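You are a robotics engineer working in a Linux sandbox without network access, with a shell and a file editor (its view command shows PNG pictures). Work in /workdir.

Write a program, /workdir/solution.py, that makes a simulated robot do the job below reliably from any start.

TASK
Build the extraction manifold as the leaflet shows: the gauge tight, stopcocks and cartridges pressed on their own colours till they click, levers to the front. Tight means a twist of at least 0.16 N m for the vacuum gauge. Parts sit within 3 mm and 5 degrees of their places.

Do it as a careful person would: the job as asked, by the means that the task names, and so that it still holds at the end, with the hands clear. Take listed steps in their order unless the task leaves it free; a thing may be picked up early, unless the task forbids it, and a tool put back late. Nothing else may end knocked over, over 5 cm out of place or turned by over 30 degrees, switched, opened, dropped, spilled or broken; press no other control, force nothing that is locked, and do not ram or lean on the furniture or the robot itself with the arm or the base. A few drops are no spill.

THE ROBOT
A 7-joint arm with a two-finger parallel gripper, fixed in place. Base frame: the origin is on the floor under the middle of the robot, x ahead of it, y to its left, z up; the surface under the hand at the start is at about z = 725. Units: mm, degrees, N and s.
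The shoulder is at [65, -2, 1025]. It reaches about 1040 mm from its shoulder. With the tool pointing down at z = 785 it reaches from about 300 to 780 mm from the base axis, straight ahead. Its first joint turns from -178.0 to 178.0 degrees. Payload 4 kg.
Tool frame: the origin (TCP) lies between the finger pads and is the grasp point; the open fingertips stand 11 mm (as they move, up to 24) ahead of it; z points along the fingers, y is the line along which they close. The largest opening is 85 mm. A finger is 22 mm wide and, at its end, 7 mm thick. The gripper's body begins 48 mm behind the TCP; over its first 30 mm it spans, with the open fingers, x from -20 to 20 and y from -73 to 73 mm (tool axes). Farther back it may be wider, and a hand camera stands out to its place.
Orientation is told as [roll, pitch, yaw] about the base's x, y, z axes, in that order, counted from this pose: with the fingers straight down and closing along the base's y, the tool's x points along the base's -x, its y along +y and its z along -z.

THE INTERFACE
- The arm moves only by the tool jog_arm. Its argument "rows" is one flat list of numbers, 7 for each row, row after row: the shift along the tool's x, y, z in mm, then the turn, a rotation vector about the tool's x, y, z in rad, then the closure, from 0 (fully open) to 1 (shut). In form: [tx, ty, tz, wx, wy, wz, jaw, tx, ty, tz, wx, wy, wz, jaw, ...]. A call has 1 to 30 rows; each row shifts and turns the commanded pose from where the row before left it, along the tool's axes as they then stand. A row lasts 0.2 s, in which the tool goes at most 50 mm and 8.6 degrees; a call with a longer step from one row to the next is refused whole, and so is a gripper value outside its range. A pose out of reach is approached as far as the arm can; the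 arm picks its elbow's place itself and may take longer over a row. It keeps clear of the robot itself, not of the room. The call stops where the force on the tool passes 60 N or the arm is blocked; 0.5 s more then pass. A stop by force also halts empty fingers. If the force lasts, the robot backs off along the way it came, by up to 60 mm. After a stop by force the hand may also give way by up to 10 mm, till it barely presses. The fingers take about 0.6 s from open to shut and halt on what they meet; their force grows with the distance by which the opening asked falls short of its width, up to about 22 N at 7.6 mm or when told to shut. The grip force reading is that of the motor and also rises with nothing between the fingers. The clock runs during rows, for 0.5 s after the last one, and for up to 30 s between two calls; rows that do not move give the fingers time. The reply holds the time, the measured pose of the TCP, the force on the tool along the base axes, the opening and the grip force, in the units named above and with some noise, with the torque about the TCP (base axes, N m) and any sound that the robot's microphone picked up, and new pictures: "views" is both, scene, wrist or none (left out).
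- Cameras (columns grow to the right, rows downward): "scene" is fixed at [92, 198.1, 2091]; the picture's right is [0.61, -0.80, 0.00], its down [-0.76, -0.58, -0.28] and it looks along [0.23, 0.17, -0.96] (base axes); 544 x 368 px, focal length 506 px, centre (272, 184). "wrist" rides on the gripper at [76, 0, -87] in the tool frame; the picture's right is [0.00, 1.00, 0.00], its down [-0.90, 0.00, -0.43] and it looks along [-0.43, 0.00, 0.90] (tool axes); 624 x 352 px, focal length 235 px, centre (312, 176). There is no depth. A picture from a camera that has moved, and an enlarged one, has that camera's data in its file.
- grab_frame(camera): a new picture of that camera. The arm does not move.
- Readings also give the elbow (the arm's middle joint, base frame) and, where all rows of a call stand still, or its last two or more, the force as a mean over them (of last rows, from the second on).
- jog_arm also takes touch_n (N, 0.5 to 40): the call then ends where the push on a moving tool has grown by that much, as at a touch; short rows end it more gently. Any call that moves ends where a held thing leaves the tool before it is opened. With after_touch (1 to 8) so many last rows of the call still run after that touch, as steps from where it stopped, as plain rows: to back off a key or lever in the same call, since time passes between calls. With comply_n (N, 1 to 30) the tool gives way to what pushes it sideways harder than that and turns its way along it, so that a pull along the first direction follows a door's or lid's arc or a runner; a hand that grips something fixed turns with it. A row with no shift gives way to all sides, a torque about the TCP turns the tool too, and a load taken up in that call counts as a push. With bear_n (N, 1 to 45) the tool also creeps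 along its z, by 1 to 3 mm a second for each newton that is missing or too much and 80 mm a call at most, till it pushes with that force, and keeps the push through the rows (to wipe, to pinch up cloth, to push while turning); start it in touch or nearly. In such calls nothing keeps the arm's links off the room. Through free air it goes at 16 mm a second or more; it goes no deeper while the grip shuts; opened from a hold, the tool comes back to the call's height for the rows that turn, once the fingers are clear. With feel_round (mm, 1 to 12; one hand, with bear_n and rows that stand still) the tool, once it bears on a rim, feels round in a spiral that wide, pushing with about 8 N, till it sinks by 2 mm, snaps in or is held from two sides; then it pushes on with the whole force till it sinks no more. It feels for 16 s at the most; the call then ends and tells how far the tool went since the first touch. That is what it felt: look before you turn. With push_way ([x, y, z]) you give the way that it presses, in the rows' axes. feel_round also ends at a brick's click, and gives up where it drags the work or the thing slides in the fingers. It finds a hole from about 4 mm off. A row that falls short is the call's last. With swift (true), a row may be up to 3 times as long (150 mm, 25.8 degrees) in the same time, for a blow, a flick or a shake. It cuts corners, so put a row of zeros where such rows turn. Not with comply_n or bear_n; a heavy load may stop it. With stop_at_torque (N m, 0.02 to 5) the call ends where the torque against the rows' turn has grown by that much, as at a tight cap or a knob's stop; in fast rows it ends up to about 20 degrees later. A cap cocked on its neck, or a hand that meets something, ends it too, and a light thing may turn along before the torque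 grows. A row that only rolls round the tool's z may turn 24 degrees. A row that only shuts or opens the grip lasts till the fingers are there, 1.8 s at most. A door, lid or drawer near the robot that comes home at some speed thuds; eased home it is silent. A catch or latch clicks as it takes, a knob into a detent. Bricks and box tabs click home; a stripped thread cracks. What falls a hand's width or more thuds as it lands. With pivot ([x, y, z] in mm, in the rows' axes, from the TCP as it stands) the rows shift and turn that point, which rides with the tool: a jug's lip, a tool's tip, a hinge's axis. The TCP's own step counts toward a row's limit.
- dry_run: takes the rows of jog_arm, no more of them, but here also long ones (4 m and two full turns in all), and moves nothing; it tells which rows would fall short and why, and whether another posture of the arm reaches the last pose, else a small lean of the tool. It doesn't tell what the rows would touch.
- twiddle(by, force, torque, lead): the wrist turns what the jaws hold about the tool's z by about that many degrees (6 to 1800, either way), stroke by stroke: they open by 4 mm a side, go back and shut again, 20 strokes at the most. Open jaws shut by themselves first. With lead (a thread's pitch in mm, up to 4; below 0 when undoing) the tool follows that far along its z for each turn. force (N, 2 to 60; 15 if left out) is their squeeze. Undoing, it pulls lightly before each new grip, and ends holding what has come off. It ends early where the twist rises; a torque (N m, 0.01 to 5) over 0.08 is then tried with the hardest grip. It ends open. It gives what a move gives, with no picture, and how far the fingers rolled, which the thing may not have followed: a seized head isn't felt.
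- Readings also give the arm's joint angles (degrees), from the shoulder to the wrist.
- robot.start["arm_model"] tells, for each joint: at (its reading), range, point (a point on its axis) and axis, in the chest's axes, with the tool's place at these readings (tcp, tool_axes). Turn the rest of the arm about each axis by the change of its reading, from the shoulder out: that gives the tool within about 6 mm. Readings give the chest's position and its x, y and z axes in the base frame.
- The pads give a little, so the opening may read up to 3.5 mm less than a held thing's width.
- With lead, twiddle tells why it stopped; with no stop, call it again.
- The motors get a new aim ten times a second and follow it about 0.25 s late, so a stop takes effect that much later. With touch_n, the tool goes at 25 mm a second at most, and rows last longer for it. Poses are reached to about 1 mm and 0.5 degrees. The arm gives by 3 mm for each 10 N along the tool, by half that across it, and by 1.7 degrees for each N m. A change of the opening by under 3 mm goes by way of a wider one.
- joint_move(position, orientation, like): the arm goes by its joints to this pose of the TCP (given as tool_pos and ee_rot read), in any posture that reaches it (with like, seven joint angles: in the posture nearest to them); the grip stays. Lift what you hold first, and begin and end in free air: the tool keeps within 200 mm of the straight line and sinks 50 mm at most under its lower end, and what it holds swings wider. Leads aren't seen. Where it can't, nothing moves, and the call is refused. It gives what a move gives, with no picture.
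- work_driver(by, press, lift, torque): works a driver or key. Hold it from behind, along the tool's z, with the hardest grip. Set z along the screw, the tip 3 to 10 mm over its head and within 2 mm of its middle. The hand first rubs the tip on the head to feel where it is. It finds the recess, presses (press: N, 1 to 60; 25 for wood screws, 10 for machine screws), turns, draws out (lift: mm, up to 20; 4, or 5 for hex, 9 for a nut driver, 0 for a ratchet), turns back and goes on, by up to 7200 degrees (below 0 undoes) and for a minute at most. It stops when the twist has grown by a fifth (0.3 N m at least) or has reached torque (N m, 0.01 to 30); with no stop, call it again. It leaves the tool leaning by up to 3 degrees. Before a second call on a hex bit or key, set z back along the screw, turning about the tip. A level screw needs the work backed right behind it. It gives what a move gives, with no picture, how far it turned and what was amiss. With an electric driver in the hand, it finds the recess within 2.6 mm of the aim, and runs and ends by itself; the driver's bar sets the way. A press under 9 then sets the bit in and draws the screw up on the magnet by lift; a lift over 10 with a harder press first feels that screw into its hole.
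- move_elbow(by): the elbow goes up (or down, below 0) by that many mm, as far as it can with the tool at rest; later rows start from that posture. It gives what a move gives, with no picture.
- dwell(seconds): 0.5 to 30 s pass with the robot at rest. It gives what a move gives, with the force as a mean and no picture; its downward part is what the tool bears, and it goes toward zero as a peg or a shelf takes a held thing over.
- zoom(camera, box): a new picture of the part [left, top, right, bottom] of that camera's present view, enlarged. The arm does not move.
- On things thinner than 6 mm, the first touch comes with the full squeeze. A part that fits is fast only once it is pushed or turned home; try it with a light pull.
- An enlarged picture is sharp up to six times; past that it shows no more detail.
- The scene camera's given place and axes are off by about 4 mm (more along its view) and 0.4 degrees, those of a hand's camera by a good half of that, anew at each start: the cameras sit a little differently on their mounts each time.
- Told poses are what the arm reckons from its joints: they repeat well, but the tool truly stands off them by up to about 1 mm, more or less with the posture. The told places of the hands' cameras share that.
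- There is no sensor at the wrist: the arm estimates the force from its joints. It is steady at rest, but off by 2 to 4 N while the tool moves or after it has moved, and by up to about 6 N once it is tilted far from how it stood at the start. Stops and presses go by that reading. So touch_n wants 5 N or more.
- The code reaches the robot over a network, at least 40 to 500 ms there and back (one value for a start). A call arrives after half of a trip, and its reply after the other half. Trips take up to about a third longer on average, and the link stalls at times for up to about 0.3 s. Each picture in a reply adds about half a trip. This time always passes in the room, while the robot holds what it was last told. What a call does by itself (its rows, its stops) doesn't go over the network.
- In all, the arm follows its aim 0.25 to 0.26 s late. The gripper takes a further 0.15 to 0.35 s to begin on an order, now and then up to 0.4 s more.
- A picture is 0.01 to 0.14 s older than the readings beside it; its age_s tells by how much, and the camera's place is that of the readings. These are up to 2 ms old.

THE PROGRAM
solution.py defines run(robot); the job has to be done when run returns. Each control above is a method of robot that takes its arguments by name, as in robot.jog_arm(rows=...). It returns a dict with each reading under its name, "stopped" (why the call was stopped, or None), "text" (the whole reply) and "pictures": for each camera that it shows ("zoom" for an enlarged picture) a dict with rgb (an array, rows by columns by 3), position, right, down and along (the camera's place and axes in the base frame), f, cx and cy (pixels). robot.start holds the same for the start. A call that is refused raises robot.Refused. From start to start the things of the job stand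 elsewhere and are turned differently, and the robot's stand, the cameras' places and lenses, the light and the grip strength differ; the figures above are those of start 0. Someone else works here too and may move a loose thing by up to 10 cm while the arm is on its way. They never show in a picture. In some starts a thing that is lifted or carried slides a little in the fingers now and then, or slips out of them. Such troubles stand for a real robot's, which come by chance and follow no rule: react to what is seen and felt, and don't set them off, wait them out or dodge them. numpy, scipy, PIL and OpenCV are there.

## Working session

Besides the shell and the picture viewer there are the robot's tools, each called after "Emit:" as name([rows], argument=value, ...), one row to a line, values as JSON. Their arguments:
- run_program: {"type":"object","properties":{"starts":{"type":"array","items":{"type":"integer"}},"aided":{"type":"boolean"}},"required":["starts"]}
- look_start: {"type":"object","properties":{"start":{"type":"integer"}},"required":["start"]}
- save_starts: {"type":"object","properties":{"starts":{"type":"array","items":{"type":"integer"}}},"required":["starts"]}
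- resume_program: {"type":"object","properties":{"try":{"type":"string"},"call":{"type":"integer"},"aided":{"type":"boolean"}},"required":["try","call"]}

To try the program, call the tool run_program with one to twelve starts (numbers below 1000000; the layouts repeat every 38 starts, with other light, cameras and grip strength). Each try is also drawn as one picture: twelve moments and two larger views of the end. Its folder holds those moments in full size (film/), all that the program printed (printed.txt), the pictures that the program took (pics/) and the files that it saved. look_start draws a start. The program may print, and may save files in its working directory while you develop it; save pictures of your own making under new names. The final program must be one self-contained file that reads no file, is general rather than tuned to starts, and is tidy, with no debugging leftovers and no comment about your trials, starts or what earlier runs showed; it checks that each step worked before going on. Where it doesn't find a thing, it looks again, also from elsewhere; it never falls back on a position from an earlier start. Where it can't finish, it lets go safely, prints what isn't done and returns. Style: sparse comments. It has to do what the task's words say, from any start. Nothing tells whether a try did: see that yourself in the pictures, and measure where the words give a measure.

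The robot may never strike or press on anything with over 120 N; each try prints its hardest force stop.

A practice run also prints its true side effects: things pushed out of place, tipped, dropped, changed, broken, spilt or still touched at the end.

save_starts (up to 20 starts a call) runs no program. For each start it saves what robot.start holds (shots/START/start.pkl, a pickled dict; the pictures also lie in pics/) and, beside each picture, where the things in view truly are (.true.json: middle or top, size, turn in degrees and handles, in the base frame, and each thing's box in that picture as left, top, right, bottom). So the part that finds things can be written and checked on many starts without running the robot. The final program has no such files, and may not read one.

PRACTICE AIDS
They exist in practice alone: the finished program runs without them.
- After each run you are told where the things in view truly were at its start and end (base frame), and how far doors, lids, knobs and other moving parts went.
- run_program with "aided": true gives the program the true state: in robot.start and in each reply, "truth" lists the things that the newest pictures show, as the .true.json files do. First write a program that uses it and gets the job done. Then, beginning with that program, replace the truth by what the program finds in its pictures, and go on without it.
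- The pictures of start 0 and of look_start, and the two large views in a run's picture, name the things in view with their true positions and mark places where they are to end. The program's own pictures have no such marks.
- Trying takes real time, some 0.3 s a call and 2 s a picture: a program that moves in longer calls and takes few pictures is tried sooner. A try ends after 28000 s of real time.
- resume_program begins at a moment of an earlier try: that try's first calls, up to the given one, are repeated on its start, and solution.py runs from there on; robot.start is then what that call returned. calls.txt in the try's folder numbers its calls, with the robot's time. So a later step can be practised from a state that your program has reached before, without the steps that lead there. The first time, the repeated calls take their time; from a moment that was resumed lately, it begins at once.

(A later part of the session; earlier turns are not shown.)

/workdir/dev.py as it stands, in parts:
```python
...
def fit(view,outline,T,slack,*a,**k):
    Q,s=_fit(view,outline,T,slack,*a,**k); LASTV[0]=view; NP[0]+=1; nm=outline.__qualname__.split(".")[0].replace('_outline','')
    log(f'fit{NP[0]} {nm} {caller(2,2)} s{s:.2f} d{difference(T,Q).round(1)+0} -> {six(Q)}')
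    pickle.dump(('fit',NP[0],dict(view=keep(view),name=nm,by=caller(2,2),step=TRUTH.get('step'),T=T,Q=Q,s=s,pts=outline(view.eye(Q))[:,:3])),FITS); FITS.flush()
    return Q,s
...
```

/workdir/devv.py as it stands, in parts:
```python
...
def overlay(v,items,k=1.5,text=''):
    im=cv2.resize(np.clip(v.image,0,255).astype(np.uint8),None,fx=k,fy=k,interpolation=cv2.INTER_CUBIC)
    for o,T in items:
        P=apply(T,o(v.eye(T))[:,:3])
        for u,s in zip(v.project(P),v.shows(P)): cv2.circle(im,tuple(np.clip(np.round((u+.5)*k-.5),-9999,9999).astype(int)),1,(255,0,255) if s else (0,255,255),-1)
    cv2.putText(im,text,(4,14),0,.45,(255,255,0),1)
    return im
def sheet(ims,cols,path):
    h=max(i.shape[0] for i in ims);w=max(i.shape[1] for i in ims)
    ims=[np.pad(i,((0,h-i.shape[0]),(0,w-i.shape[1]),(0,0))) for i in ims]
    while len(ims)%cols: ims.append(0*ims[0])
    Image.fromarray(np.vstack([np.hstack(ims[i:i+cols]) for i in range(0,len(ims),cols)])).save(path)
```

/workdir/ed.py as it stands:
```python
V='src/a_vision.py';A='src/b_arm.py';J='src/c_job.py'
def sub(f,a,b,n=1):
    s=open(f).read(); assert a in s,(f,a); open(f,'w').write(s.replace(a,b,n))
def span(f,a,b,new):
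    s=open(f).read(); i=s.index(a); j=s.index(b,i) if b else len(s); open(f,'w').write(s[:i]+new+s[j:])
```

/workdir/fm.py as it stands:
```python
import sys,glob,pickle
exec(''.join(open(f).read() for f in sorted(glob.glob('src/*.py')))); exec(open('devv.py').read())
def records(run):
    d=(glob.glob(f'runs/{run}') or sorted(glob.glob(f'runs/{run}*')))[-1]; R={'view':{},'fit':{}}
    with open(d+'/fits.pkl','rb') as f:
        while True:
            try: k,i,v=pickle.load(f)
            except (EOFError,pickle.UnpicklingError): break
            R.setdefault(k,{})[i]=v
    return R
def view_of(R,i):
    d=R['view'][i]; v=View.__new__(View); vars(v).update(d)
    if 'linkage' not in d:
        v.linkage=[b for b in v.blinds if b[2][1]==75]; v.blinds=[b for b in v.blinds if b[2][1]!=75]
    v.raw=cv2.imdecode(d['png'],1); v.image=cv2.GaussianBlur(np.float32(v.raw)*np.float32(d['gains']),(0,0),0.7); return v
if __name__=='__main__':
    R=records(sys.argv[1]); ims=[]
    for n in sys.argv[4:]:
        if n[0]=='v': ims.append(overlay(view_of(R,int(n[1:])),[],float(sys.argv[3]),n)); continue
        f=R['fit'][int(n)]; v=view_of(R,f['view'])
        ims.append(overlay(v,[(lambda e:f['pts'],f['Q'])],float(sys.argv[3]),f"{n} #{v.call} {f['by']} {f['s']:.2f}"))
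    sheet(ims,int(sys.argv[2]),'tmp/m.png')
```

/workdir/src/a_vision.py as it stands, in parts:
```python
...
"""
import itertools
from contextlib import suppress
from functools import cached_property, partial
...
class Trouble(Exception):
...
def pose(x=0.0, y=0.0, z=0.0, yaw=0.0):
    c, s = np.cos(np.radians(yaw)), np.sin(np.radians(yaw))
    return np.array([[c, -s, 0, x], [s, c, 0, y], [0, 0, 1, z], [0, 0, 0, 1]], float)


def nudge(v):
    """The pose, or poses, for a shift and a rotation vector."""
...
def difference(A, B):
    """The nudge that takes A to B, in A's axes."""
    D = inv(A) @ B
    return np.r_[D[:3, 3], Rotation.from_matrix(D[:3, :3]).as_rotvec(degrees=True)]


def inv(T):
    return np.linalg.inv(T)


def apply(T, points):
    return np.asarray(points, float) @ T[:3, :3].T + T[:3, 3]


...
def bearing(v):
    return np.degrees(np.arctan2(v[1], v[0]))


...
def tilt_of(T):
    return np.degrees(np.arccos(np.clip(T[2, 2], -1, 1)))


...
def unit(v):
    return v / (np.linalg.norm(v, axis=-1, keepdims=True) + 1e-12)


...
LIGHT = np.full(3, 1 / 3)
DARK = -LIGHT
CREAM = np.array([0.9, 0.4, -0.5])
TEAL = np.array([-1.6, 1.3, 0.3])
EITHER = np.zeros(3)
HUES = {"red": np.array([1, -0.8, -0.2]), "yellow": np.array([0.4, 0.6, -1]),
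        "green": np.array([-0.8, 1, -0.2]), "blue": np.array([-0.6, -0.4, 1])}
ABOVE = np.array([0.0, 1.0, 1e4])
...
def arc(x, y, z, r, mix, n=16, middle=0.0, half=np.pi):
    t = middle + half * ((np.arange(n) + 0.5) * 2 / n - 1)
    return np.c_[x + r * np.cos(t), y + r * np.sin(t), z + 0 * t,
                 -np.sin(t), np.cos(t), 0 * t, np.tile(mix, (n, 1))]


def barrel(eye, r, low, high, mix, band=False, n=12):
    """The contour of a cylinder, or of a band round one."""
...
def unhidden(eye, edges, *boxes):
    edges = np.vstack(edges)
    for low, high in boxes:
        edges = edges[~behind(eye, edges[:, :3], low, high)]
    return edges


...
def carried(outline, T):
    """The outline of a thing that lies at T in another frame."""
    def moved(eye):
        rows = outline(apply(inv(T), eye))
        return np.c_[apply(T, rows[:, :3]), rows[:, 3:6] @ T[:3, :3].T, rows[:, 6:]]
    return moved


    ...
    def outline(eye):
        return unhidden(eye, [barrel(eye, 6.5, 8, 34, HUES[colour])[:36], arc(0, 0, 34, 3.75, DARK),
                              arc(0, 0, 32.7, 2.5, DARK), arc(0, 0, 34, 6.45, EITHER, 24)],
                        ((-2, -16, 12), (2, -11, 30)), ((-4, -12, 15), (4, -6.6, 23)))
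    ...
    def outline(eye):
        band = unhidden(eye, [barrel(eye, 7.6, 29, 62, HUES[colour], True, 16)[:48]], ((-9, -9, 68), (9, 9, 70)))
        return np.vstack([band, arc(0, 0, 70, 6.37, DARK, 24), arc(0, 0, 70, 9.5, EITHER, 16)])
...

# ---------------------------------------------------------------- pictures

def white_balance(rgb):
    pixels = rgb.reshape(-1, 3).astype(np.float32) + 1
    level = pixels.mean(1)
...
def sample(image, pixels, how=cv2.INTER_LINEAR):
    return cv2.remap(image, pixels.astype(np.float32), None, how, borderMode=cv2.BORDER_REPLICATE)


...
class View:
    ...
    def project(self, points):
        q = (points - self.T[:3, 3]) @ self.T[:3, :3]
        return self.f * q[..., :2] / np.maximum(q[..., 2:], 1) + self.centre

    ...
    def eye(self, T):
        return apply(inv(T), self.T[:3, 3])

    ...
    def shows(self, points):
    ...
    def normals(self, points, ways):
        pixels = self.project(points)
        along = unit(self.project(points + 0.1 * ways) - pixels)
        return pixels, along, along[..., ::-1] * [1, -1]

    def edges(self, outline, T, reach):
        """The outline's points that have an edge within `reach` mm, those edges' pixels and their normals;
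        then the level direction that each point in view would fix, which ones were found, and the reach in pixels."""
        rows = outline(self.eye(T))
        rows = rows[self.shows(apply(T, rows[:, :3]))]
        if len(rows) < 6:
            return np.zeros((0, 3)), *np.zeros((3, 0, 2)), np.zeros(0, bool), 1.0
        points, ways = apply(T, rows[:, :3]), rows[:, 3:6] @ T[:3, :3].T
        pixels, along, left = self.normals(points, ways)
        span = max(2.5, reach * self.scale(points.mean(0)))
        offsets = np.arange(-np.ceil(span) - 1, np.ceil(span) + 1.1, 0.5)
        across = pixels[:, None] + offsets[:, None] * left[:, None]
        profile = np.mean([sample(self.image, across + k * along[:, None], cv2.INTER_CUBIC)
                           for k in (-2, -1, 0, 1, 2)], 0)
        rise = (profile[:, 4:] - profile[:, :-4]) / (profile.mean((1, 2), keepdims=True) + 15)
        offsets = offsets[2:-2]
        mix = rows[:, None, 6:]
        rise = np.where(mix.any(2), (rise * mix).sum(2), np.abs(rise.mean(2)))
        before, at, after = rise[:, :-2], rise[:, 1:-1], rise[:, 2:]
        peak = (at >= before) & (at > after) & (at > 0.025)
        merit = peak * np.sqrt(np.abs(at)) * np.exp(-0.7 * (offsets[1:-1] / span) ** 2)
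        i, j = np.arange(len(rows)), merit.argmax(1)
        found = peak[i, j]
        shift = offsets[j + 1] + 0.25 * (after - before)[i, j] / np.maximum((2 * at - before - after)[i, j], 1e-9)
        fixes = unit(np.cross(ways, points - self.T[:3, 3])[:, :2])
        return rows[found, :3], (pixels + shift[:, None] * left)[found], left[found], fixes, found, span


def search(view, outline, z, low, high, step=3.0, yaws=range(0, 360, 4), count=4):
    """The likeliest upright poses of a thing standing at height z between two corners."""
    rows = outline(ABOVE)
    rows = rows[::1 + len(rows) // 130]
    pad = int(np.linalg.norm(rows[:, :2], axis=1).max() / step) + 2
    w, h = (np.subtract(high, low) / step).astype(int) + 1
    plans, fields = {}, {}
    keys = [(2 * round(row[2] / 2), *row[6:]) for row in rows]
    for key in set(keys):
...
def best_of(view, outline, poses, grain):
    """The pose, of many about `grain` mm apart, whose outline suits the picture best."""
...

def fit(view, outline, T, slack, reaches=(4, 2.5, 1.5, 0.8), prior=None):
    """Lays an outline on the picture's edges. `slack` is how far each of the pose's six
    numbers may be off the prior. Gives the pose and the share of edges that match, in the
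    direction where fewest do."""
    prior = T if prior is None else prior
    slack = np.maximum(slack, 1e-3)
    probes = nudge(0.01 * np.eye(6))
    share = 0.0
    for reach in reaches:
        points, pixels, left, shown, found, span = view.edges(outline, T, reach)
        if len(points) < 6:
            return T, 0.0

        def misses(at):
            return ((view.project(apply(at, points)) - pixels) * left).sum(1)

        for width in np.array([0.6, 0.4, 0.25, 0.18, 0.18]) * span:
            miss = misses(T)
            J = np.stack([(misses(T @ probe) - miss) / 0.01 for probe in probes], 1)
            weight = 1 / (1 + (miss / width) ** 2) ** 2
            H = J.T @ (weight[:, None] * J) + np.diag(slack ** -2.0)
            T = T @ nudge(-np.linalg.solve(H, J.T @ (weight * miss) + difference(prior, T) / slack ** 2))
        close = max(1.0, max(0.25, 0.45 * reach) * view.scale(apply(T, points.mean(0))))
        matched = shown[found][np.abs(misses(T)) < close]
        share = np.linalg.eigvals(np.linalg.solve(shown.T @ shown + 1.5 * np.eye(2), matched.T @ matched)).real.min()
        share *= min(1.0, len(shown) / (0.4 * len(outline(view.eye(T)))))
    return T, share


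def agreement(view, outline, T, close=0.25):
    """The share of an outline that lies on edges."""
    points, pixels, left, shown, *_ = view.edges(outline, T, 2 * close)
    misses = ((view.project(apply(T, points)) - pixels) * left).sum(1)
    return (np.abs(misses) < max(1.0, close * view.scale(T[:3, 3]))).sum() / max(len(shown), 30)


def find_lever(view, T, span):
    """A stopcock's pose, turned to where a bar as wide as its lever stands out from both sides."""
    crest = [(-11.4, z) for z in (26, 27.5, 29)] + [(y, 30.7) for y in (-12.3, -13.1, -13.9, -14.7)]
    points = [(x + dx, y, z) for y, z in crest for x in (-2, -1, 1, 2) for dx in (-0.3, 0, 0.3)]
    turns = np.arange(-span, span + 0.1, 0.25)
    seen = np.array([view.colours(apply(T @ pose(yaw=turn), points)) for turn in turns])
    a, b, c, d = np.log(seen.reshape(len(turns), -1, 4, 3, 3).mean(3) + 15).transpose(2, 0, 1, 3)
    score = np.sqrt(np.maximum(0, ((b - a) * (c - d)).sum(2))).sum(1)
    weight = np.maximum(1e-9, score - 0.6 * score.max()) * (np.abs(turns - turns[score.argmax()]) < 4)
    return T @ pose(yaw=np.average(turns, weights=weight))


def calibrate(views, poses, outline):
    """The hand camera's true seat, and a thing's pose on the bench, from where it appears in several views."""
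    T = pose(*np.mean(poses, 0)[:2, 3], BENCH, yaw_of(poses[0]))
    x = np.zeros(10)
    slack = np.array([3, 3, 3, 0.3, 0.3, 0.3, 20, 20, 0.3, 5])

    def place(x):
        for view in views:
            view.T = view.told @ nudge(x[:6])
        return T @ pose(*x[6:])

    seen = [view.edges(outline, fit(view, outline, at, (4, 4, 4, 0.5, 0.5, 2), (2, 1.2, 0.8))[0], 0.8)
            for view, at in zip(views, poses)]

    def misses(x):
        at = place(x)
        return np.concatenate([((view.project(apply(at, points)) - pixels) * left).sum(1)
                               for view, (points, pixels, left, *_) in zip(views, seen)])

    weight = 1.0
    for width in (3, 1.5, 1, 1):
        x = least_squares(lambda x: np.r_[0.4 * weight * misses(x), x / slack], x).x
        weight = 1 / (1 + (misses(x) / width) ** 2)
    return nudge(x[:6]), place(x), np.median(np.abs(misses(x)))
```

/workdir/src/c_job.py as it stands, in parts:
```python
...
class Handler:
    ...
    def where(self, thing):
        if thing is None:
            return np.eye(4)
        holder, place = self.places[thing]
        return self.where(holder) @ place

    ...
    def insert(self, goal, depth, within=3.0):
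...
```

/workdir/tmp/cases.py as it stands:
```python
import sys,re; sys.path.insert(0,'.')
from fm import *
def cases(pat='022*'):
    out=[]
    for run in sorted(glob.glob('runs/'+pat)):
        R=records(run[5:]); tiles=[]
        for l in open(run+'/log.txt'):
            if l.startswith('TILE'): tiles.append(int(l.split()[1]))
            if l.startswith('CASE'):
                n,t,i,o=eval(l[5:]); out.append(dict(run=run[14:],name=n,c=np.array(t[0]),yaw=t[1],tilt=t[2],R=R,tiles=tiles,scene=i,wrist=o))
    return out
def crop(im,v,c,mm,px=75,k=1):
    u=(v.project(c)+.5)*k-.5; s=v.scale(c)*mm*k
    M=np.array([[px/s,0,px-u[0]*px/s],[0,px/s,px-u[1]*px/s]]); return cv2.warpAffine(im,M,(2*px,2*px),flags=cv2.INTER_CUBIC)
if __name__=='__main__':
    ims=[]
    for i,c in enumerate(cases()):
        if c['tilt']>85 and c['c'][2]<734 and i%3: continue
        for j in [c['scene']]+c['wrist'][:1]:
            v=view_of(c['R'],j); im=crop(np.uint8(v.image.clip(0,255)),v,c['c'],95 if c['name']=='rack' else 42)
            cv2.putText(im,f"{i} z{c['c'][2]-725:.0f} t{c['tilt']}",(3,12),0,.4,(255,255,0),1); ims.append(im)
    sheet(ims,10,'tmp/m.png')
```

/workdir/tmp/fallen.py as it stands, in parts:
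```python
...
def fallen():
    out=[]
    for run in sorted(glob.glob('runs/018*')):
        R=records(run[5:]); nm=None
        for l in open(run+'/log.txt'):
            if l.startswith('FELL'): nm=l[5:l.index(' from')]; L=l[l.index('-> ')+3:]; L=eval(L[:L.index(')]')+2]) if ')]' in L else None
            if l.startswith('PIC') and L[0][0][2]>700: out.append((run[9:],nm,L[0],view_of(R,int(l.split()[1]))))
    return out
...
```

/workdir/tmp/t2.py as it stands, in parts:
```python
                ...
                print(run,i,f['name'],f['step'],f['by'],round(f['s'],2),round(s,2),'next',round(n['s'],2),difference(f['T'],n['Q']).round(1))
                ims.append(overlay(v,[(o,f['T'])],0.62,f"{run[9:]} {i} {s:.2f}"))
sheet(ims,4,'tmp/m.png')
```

View /workdir/tmp/m.png

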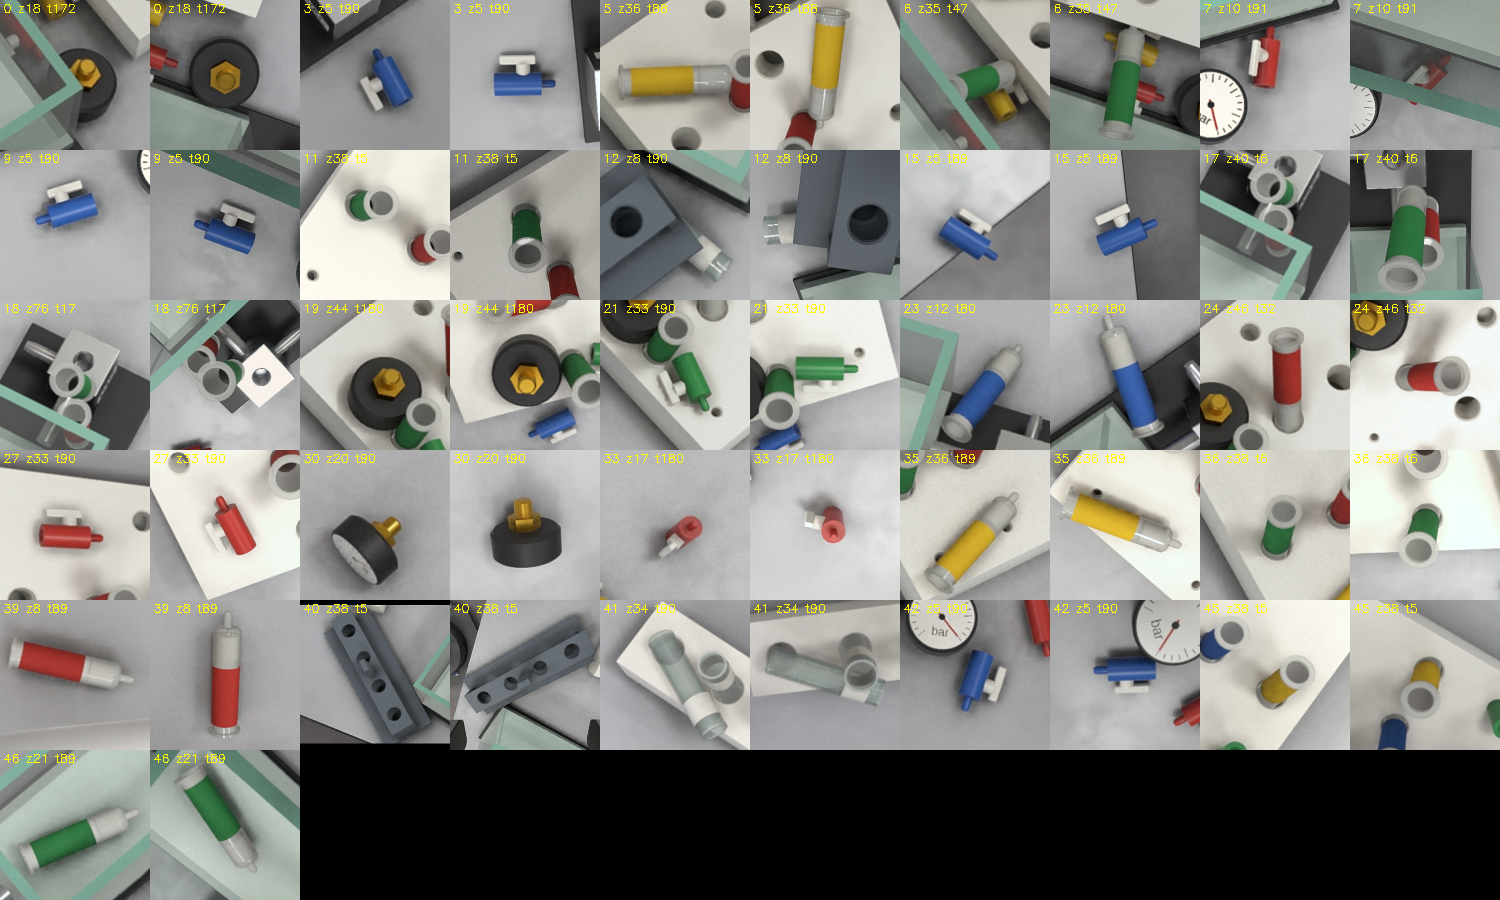

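```bash
cd /workdir && cp -r src tmp/src_019 && cat > tmp/e.py <<'E'
from ed import *
sub(V,'import itertools\n','import copy\nimport itertools\n')
sub(V,'''

# ---------------------------------------------------------------- pictures
''','''

# The outlines above are of upright things. These hold from every side, for parts that have fallen.

def gauge_shape(eye):
    dial = [arc(0, 0, 32.2, 18.05, LIGHT, 32)] if eye[2] > 60 else []
    brass = [barrel(eye, 8.6, 9, 17.4, HUES["yellow"], n=6), barrel(eye, 4.8, 0, 9, HUES["yellow"], n=6)[:18]]
    if np.hypot(*eye[:2]) < abs(eye[2]):
        brass.pop()
    return np.vstack(dial + [barrel(eye, 19.9, 17.4, 31.5, DARK), unhidden(eye, brass, ((-18, -18, 18), (18, 18, 32)))])


def tube_shape(eye):
    mouth = barrel(eye, 8, 58, 66, TEAL)
    return np.vstack([barrel(eye, 8, 0.3, 44, TEAL)[:36], barrel(eye, 8.15, 44, 58, CREAM, True)[24:], mouth[:24:4], mouth[36:]])


def stopcock_shape(colour):
    def shape(eye):
        tip = barrel(eye, 2.1, 0.3, 8, HUES[colour], n=5)[:15]
        return np.vstack([barrel(eye, 6.5, 8, 34, HUES[colour]), tip[:15 * (np.hypot(*eye[:2]) > abs(eye[2]))]]
                         + [arc(0, 0, 34, 3.75, DARK, 12)] * (eye[2] > np.hypot(*eye[:2])))
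    return shape


def lever_shape(eye):
    bar = carried(lambda eye: barrel(eye, 2.2, 11, 31, LIGHT), pose(0, -13.5))(eye)
    return unhidden(eye, [bar[:24], bar[24::3]], ((-5.5, -5.5, 8), (5.5, 5.5, 34)))


def cartridge_shape(colour):
    def shape(eye):
        return np.vstack([barrel(eye, 7.6, 29, 62, HUES[colour], True), barrel(eye, 7.4, 12, 29, EITHER, n=8)[:16],
                          barrel(eye, 2, 0.3, 8, EITHER, n=3)[:9], barrel(eye, 9.5, 68.5, 70, EITHER, n=8)[24:]])
    return shape


# ---------------------------------------------------------------- pictures
''')
span(V,'def fit(view, outline','def agreement','''def fit(view, outline, T, slack, reaches=(4, 2.5, 1.5, 0.8), second=None):
    """Lays an outline on the edges of a picture, or of two. `slack` is how far each of the pose's six
    numbers may be off. Gives the pose and the share of edges that match, in the direction where fewest do."""
    views = [view, second] if second else [view]
    prior, slack = T, np.maximum(slack, 1e-3)
    probes = nudge(0.01 * np.eye(6))
    for reach in reaches:
        edges = [Edges(view, outline, T, reach) for view in views]
        if any(len(e.points) < 6 for e in edges):
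            return T, 0.0
        for width in (0.6, 0.4, 0.25, 0.18, 0.18):
            H, pull = np.diag(slack ** -2.0), difference(prior, T) / slack ** 2
            for e in edges:
                miss = e.misses(T)
                J = np.stack([(e.misses(T @ probe) - miss) / 0.01 for probe in probes], 1)
                weight = 1 / (1 + (miss / width / e.span) ** 2) ** 2
                H, pull = H + J.T @ (weight[:, None] * J), pull + J.T @ (weight * miss)
            T = T @ nudge(-np.linalg.solve(H, pull))
    return T, min(e.share(T, max(0.25, 0.45 * reach)) for e in edges)


def facing(view, point):
    """A frame at a point, with its z towards the camera."""
    way = view.T[:3, 3] - point
    return pose(*point, bearing(way)) @ nudge([0, 0, 0, 0, np.degrees(np.arccos(unit(way)[2])), 0])


def spot(view, shape, point, radius, count=1):
    """Likely poses, with their shares, of a round thing that lies in any way with its middle near a point."""
    frame, level = facing(view, point), copy.copy(view)
    level.T, level.linkage = inv(frame) @ view.T, []
    level.blinds = [(inv(frame) @ T, low, high) for T, low, high in view.blinds]
    found = []
    for tilt in (12, 35, 60, 90, 120, 145, 168):
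        lie = nudge([0, 0, 0, 0, tilt, 0])
        flat = carried(shape, lie)(ABOVE) * [1, 1, 0, 1, 1, 0, 1, 1, 1]
        flat[:, 3:6] = unit(flat[:, 3:6])
        for T in search(level, lambda eye: flat, 0, (-radius, -radius), (radius, radius), 1.5, range(0, 360, 10), count):
            for flip in (0, 180) if tilt == 90 else (0,):
                T, share = fit(view, carried(shape, lie), frame @ T, (4, 4, 6, 0, 10, 10), (4, 2, 1.2, 0.8))
                found.append((T @ lie, share))
                break
    return found


''')
span(V,'def agreement','def find_lever','''def agreement(view, outline, T, close=0.25):
    """The share of an outline that lies on edges."""
    edges = Edges(view, outline, T, 2 * close)
    return edges.matched(T, close).sum() / max(len(edges.fixes), 30)


''')
span(V,'''
    def edges(self, outline, T, reach):''','def search(','''

class Edges:
    """The edges that a picture has within `reach` mm of an outline."""

    def __init__(self, view, outline, T, reach):
        rows = outline(view.eye(T))
        self.view, self.count = view, len(rows)
        rows = rows[view.shows(apply(T, rows[:, :3]))]
        points, ways = apply(T, rows[:, :3]), rows[:, 3:6] @ T[:3, :3].T
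        pixels, along, left = view.normals(points, ways)
        self.found, shift = np.zeros(len(rows), bool), np.zeros(len(rows))
        if len(rows) >= 6:
            self.scale = view.scale(points.mean(0))
            self.span = max(2.5, reach * self.scale)
            self.found, shift = self.nearest(pixels, along, left, rows[:, None, 6:])
        self.points, self.left = rows[self.found, :3], left[self.found]
        self.pixels = (pixels + shift[:, None] * left)[self.found]
        self.fixes = unit(np.cross(ways, points - view.T[:3, 3])[:, :2])

    def nearest(self, pixels, along, left, mix):
        """Which points have an edge, and how many pixels to their left it lies."""
        offsets = np.arange(-np.ceil(self.span) - 1, np.ceil(self.span) + 1.1, 0.5)
        across = pixels[:, None] + offsets[:, None] * left[:, None]
        profile = np.mean([sample(self.view.image, across + k * along[:, None], cv2.INTER_CUBIC)
                           for k in (-2, -1, 0, 1, 2)], 0)
        rise = (profile[:, 4:] - profile[:, :-4]) / (profile.mean((1, 2), keepdims=True) + 15)
        offsets = offsets[2:-2]
        rise = np.where(mix.any(2), (rise * mix).sum(2), np.abs(rise.mean(2)))
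        before, at, after = rise[:, :-2], rise[:, 1:-1], rise[:, 2:]
        peak = (at >= before) & (at > after) & (at > 0.025)
        merit = peak * np.sqrt(np.abs(at)) * np.exp(-0.7 * (offsets[1:-1] / self.span) ** 2)
        i, j = np.arange(len(pixels)), merit.argmax(1)
        return peak[i, j], offsets[j + 1] + 0.25 * (after - before)[i, j] / np.maximum((2 * at - before - after)[i, j], 1e-9)

    def misses(self, T):
        return ((self.view.project(apply(T, self.points)) - self.pixels) * self.left).sum(1)

    def matched(self, T, close):
        return np.abs(self.misses(T)) < max(1.0, close * self.scale)

    def share(self, T, close):
        """Each point fixes the thing in one level direction. This is the matching share in the worst one."""
        matched = self.fixes[self.found][self.matched(T, close)]
        shares = np.linalg.eigvals(np.linalg.solve(self.fixes.T @ self.fixes + 1.5 * np.eye(2), matched.T @ matched))
        return shares.real.min() * min(1.0, len(self.fixes) / (0.4 * self.count))


''')
sub(V,'''    """The edges that a picture has within `reach` mm of an outline."""
''','''    """The edges that a picture has within `reach` mm of an outline."""
    scale = span = 1.0
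''')
span(V,'    seen = [view.edges(outline, fit','    weight = 1.0','''    seen = [Edges(view, outline, fit(view, outline, at, (4, 4, 4, 0.5, 0.5, 2), (2, 1.2, 0.8))[0], 0.8)
            for view, at in zip(views, poses)]

    def misses(x):
        at = place(x)
        return np.concatenate([edges.misses(at) for edges in seen])

''')
E
PYTHONPATH=. python3 tmp/e.py; grep -n "prior" src/c_job.py
cat > tmp/t8.py <<'E'
import sys,time; sys.path.insert(0,'tmp')
from cases import *
def shape_of(n):
    s,h=(gauge_shape,32) if n=='gauge' else (tube_shape,66) if 'tube' in n else (stopcock_shape(n.split()[0]),34) if 'stop' in n else (cartridge_shape(n.split()[0]),70)
    return carried(s,pose(z=-h/2))
if __name__=='__main__':
  ims=[]; rng=np.random.default_rng(0)
  for i,c in enumerate(cases()):
    if c['name']=='rack' or len(c['wrist'])<2 or (sys.argv[1:] and not any(a in c['name'] or a==str(i) for a in sys.argv[1:])): continue
    a,b=[view_of(c['R'],j) for j in c['wrist']]; sh=shape_of(c['name']); t=time.time()
    F=sorted(spot(a,sh,c['c']+rng.uniform(-12,12,3),35),key=lambda f:-f[1]); G=[]
    for T,s in F[:3]:
        ray=unit(a.T[:3,3]-T[:3,3]); T=T@pose(yaw=bearing(a.eye(T)))
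        P=np.array([pose(*d*ray)@T@nudge([0,0,0,0,k,0]) for d in range(-24,25,2) for k in range(-30,31,6)])
        G.append(fit(a,sh,best_of(b,sh,P,2),(5,5,5,10,10,0),(3,2,1.2,0.8),b))
    T,s=max(G,key=lambda f:f[1])
    print(i,c['run'],c['name'],c['c'][2]-725,c['tilt'],'|',np.round([f[1] for f in F[:3]],2),np.round([f[1] for f in G],2),(T[:3,3]-c['c']).round(1),round(tilt_of(T)),f'{time.time()-t:.1f}s')
    if s<.6 or sys.argv[1:]:
      for v in (a,b):
        im=crop(overlay(v,[(sh,T)],2),v,c['c'],40,95,2); cv2.putText(im,f"{i} {s:.2f}",(3,12),0,.4,(255,255,0),1); ims.append(im)
  sheet(ims,8,'tmp/m.png')
E
python3 tmp/t8.py
```

```text
0 41 gauge 18.0 172 | [0.53 0.48 0.41] [0.61 0.34 0.1 ] [ -1.1   2.6 -16.2] 10 0.4s
1 41 tube 1 8.0 90 | [0.32 0.25 0.16] [0.23 0.23 0.04] [-0.3 -0.3 -1.2] 90 0.4sTraceback (most recent call last):
  File "/workdir/tmp/t8.py", line 11, in <module>
    F=sorted(spot(a,sh,c['c']+rng.uniform(-12,12,3),35),key=lambda f:-f[1]); G=[]
             ~~~~^^^^^^^^^^^^^^^^^^^^^^^^^^^^^^^^^^^^^^
  File "<string>", line 483, in spot
  File "<string>", line 200, in moved
  File "<string>", line 200, in moved
  File "<string>", line 251, in shape
TypeError: can't multiply sequence by non-int of type 'numpy.bool'
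```

View /workdir/tmp/m.png

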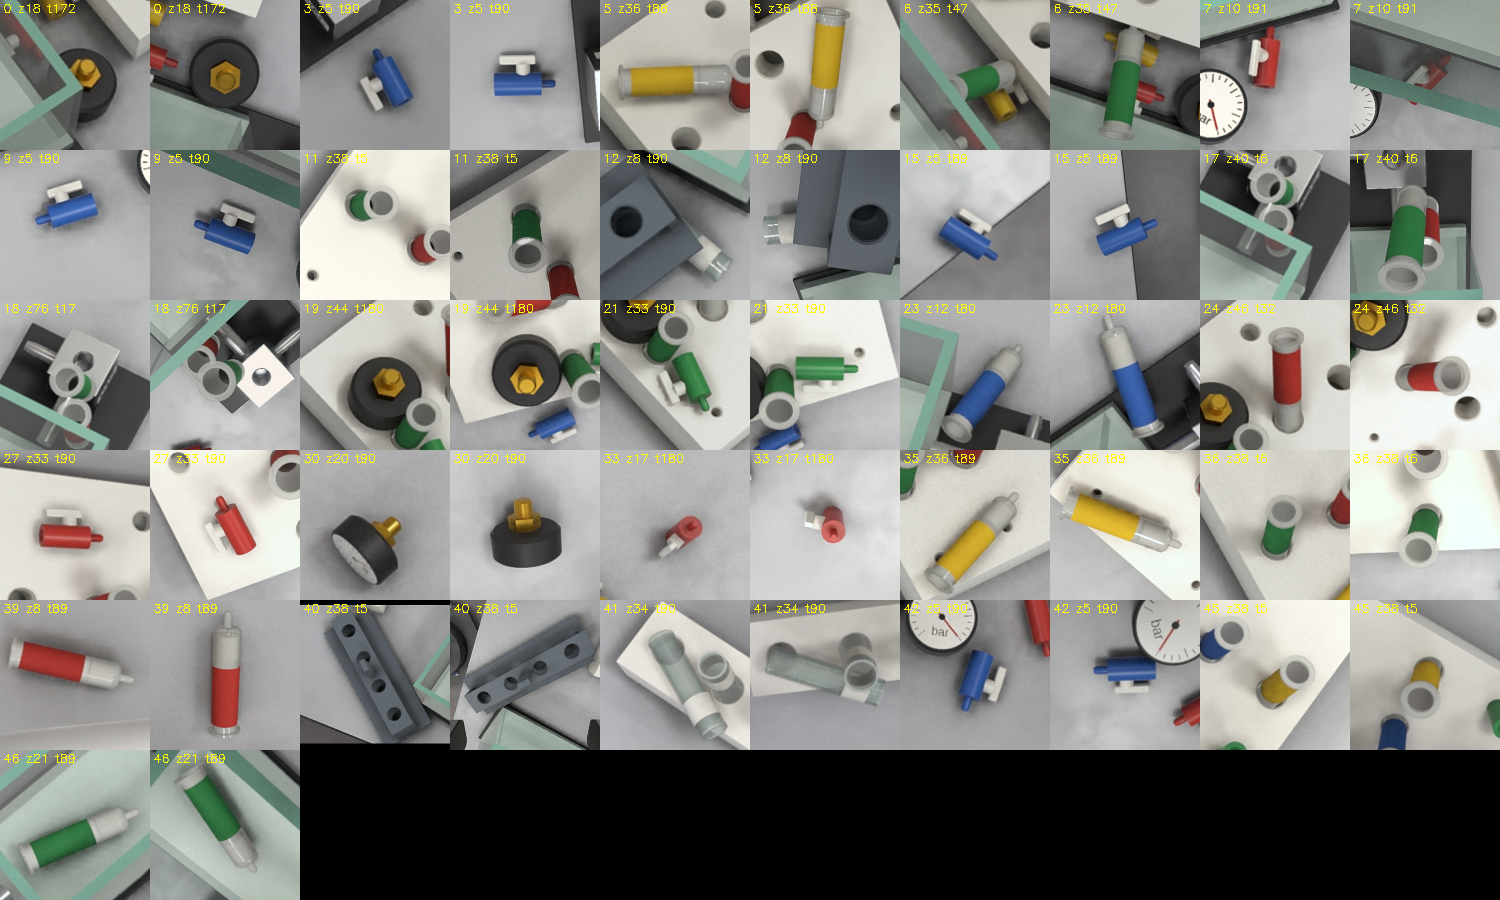

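```bash
cd /workdir && cat > tmp/e.py <<'E'
from ed import *
span(V,'def stopcock_shape','def lever_shape','''def stopcock_shape(colour):
    def shape(eye):
        if abs(eye[2]) < 1.2 * np.hypot(*eye[:2]):
            end = barrel(eye, 2.1, 0.3, 8, HUES[colour], n=5)[:15]
        else:
            end = arc(0, 0, 34, 3.75, DARK, 12) if eye[2] > 0 else arc(0, 0, 2, 2.1, EITHER, 6)
        return np.vstack([barrel(eye, 6.5, 8, 34, HUES[colour]), end])
    return shape


''')
span(V,'        for T in search(level, lambda','    return found\n\n\ndef agreement','''        for yaws in (range(0, 180, 10), range(180, 360, 10)):
            for T in search(level, lambda eye: flat, 0, (-radius, -radius), (radius, radius), 1.5, yaws, count):
                T, share = fit(view, carried(shape, lie), frame @ T, (4, 4, 6, 0, 10, 10), (4, 2, 1.2, 0.8))
                found.append((T @ lie, share))
''')
E
PYTHONPATH=. python3 tmp/e.py; python3 tmp/t8.py
```

```text
0 41 gauge 18.0 172 | [0.62 0.61 0.53] [0.09 0.38 0.61] [ -1.1   2.6 -16.2] 10 0.6s
1 41 tube 1 8.0 90 | [0.32 0.25 0.16] [0.23 0.23 0.04] [-0.3 -0.3 -1.2] 90 0.6s
2 41 red stopcock 7.0 90 | [0.38 0.38 0.37] [0.02 0.02 0.23] [  4.  -12.3 -20.8] 22 0.4s
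3 41 blue stopcock 5.0 90 | [0.85 0.84 0.76] [0.63 0.62 0.62] [ 1.9 -4.2  1. ] 90 0.4s
4 41 yellow stopcock 6.0 90 | [0.28 0.28 0.22] [0.05 0.05 0.07] [-11.8  10.3  26.6] 139 0.4s
5 41 yellow cartridge 36.0 88 | [0.54 0.54 0.45] [0.53 0.3  0.36] [-0.2  0.8  0. ] 89 0.5s
6 41 green cartridge 35.0 47 | [0.61 0.46 0.39] [0.54 0.43 0.34] [-0.6  0.2 -0.8] 49 0.5s
7 42 red stopcock 10.0 91 | [0.38 0.34 0.33] [0.13 0.13 0.01] [ 5.7  1.9 -3. ] 173 0.4s
8 42 yellow stopcock 5.0 90 | [0.84 0.84 0.65] [0.7  0.68 0.68] [1.7 4.4 1.1] 91 0.4s
9 42 blue stopcock 5.0 90 | [0.64 0.63 0.61] [0.59 0.66 0.53] [ 1.1 -4.4  1.3] 90 0.4s
10 42 blue cartridge 8.0 89 | [0.44 0.43 0.41] [0.13 0.36 0.6 ] [ 0.1 -0.3 -0.6] 89 0.5s
11 42 green cartridge 38.0 5 | [0.61 0.6  0.4 ] [0.57 0.57 0.47] [ 0.6 -0.4 -0.6] 5 0.5s
12 43 tube 1 8.0 90 | [0.28 0.23 0.16] [0.1  0.11 0.04] [-7.9 -3.6 16.6] 88 0.6s
13 43 tube 1 8.0 90 | [0.28 0.22 0.18] [0.13 0.03 0.01] [ 0.2 -0.4 -0.2] 90 0.6s
14 43 yellow stopcock 5.0 90 | [0.81 0.67 0.61] [0.79 0.77 0.58] [ 4.5 -0.6  1.6] 89 0.4s
15 43 blue stopcock 5.0 89 | [0.73 0.67 0.64] [0.74 0.74 0.57] [-4.2  2.2  1.6] 89 0.4s
16 43 red stopcock 5.0 90 | [0.77 0.71 0.64] [0.5  0.43 0.5 ] [-2.8  3.2  1.7] 90 0.4s
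17 43 red cartridge 40.0 6 | [0.41 0.35 0.23] [0.01 0.04 0.13] [ -0.6   1.3 -14.9] 141 0.5s
18 43 green cartridge 76.0 17 | [0.63 0.39 0.25] [0.46 0.13 0.06] [0.6 0.5 0. ] 17 0.6s
19 45 gauge 44.0 180 | [0.63 0.5  0.47] [0.16 0.33 0.18] [-0.7 -0.6  0. ] 178 0.7s
20 45 tube 1 8.0 90 | [0.39 0.37 0.36] [0.29 0.09 0.29] [ 0.1 -1.   0.1] 90 0.6s
21 45 green stopcock 33.0 90 | [0.83 0.81 0.8 ] [0.31 0.31 0.31] [ 2.7 -3.9  1.2] 91 0.4s
22 45 blue stopcock 5.0 90 | [0.49 0.43 0.43] [0.14 0.57 0.57] [ 3.4 -1.5  1.8] 91 0.5s
23 45 blue cartridge 12.0 80 | [0.8  0.61 0.58] [0.46 0.36 0.46] [-0.5 -1.5 -0.1] 82 0.6s
24 45 red cartridge 46.0 32 | [0.71 0.51 0.36] [0.57 0.36 0.21] [-0.6 -0.9  0.4] 32 0.6s
25 47 tube 1 8.0 90 | [0.3  0.3  0.28] [0.27 0.26 0.01] [ 1.  -0.3  0.1] 89 0.7s
26 47 tube 1 8.0 90 | [0.24 0.23 0.22] [0.21 0.23 0.07] [16.9 14.6  0.3] 90 0.7s
27 47 red stopcock 33.0 90 | [0.82 0.8  0.69] [0.72 0.72 0.55] [-1.  -4.2  1.3] 91 0.5s
28 47 blue stopcock 5.0 90 | [0.43 0.42 0.42] [0.4  0.37 0.37] [ 3.8 -0.8  1.5] 90 0.5s
29 47 green cartridge 8.0 89 | [0.77 0.55 0.34] [0.4  0.26 0.23] [0.4 0.5 1.3] 88 0.7s
30 48 gauge 20.0 90 | [0.54 0.38 0.32] [0.25 0.28 0.25] [-2.2  1.2 -0. ] 84 0.7s
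31 48 tube 1 8.0 90 | [0.36 0.26 0.22] [0.19 0.06 0.16] [-0.5 -0.6 -0.8] 88 0.6s
32 48 blue stopcock 5.0 90 | [0.84 0.62 0.59] [0.79 0.41 0.76] [-4.3 -1.8  1.1] 93 0.5s
33 48 red stopcock 17.0 180 | [0.81 0.79 0.77] [0.76 0.78 0.78] [ 4.2 -1.1 -0.4] 180 0.5s
34 48 yellow stopcock 5.0 90 | [0.8  0.65 0.59] [0.79 0.37 0.77] [-4.8 -0.7  1.2] 91 0.5s
35 48 yellow cartridge 36.0 89 | [0.43 0.41 0.33] [0.35 0.43 0.06] [-0.7  0.3 -0.1] 89 0.6s
36 48 green cartridge 38.0 6 | [0.58 0.49 0.45] [0.47 0.49 0.46] [ 0.3  0.3 -0. ] 6 0.6s
37 50 green stopcock 5.0 90 | [0.6  0.51 0.5 ] [0.49 0.78 0.11] [1.1 4.6 1.4] 90 0.5s
38 50 green cartridge 8.0 89 | [0.64 0.61 0.47] [0.36 0.42 0.21] [ 0.1 -0.1  0.6] 88 0.6s
39 50 red cartridge 8.0 89 | [0.67 0.55 0.55] [0.44 0.34 0.31] [ 0.3 -0.2  0.1] 90 0.6s
41 51 tube 1 34.0 90 | [0.37 0.29 0.28] [0.34 0.24 0.24] [-0.4 -0.2 -0.3] 89 0.6s
42 51 blue stopcock 5.0 90 | [0.76 0.74 0.6 ] [0.5  0.51 0.34] [-3.   2.8  0.9] 90 0.4s
43 51 red stopcock 5.0 90 | [0.83 0.81 0.72] [0.46 0.46 0.66] [23.5 23.4  1.8] 91 0.4s
44 51 yellow stopcock 5.0 90 | [0.78 0.76 0.74] [0.49 0.49 0.43] [-0.5 -4.3  1.5] 89 0.5s
45 51 yellow cartridge 38.0 5 | [0.68 0.67 0.4 ] [0.56 0.54 0.39] [-0.8  0.2  0.4] 5 0.6s
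46 51 green cartridge 21.0 89 | [0.55 0.48 0.45] [0.37 0.41 0.43] [-3.2 -0.2 -1.3] 86 0.6s
```

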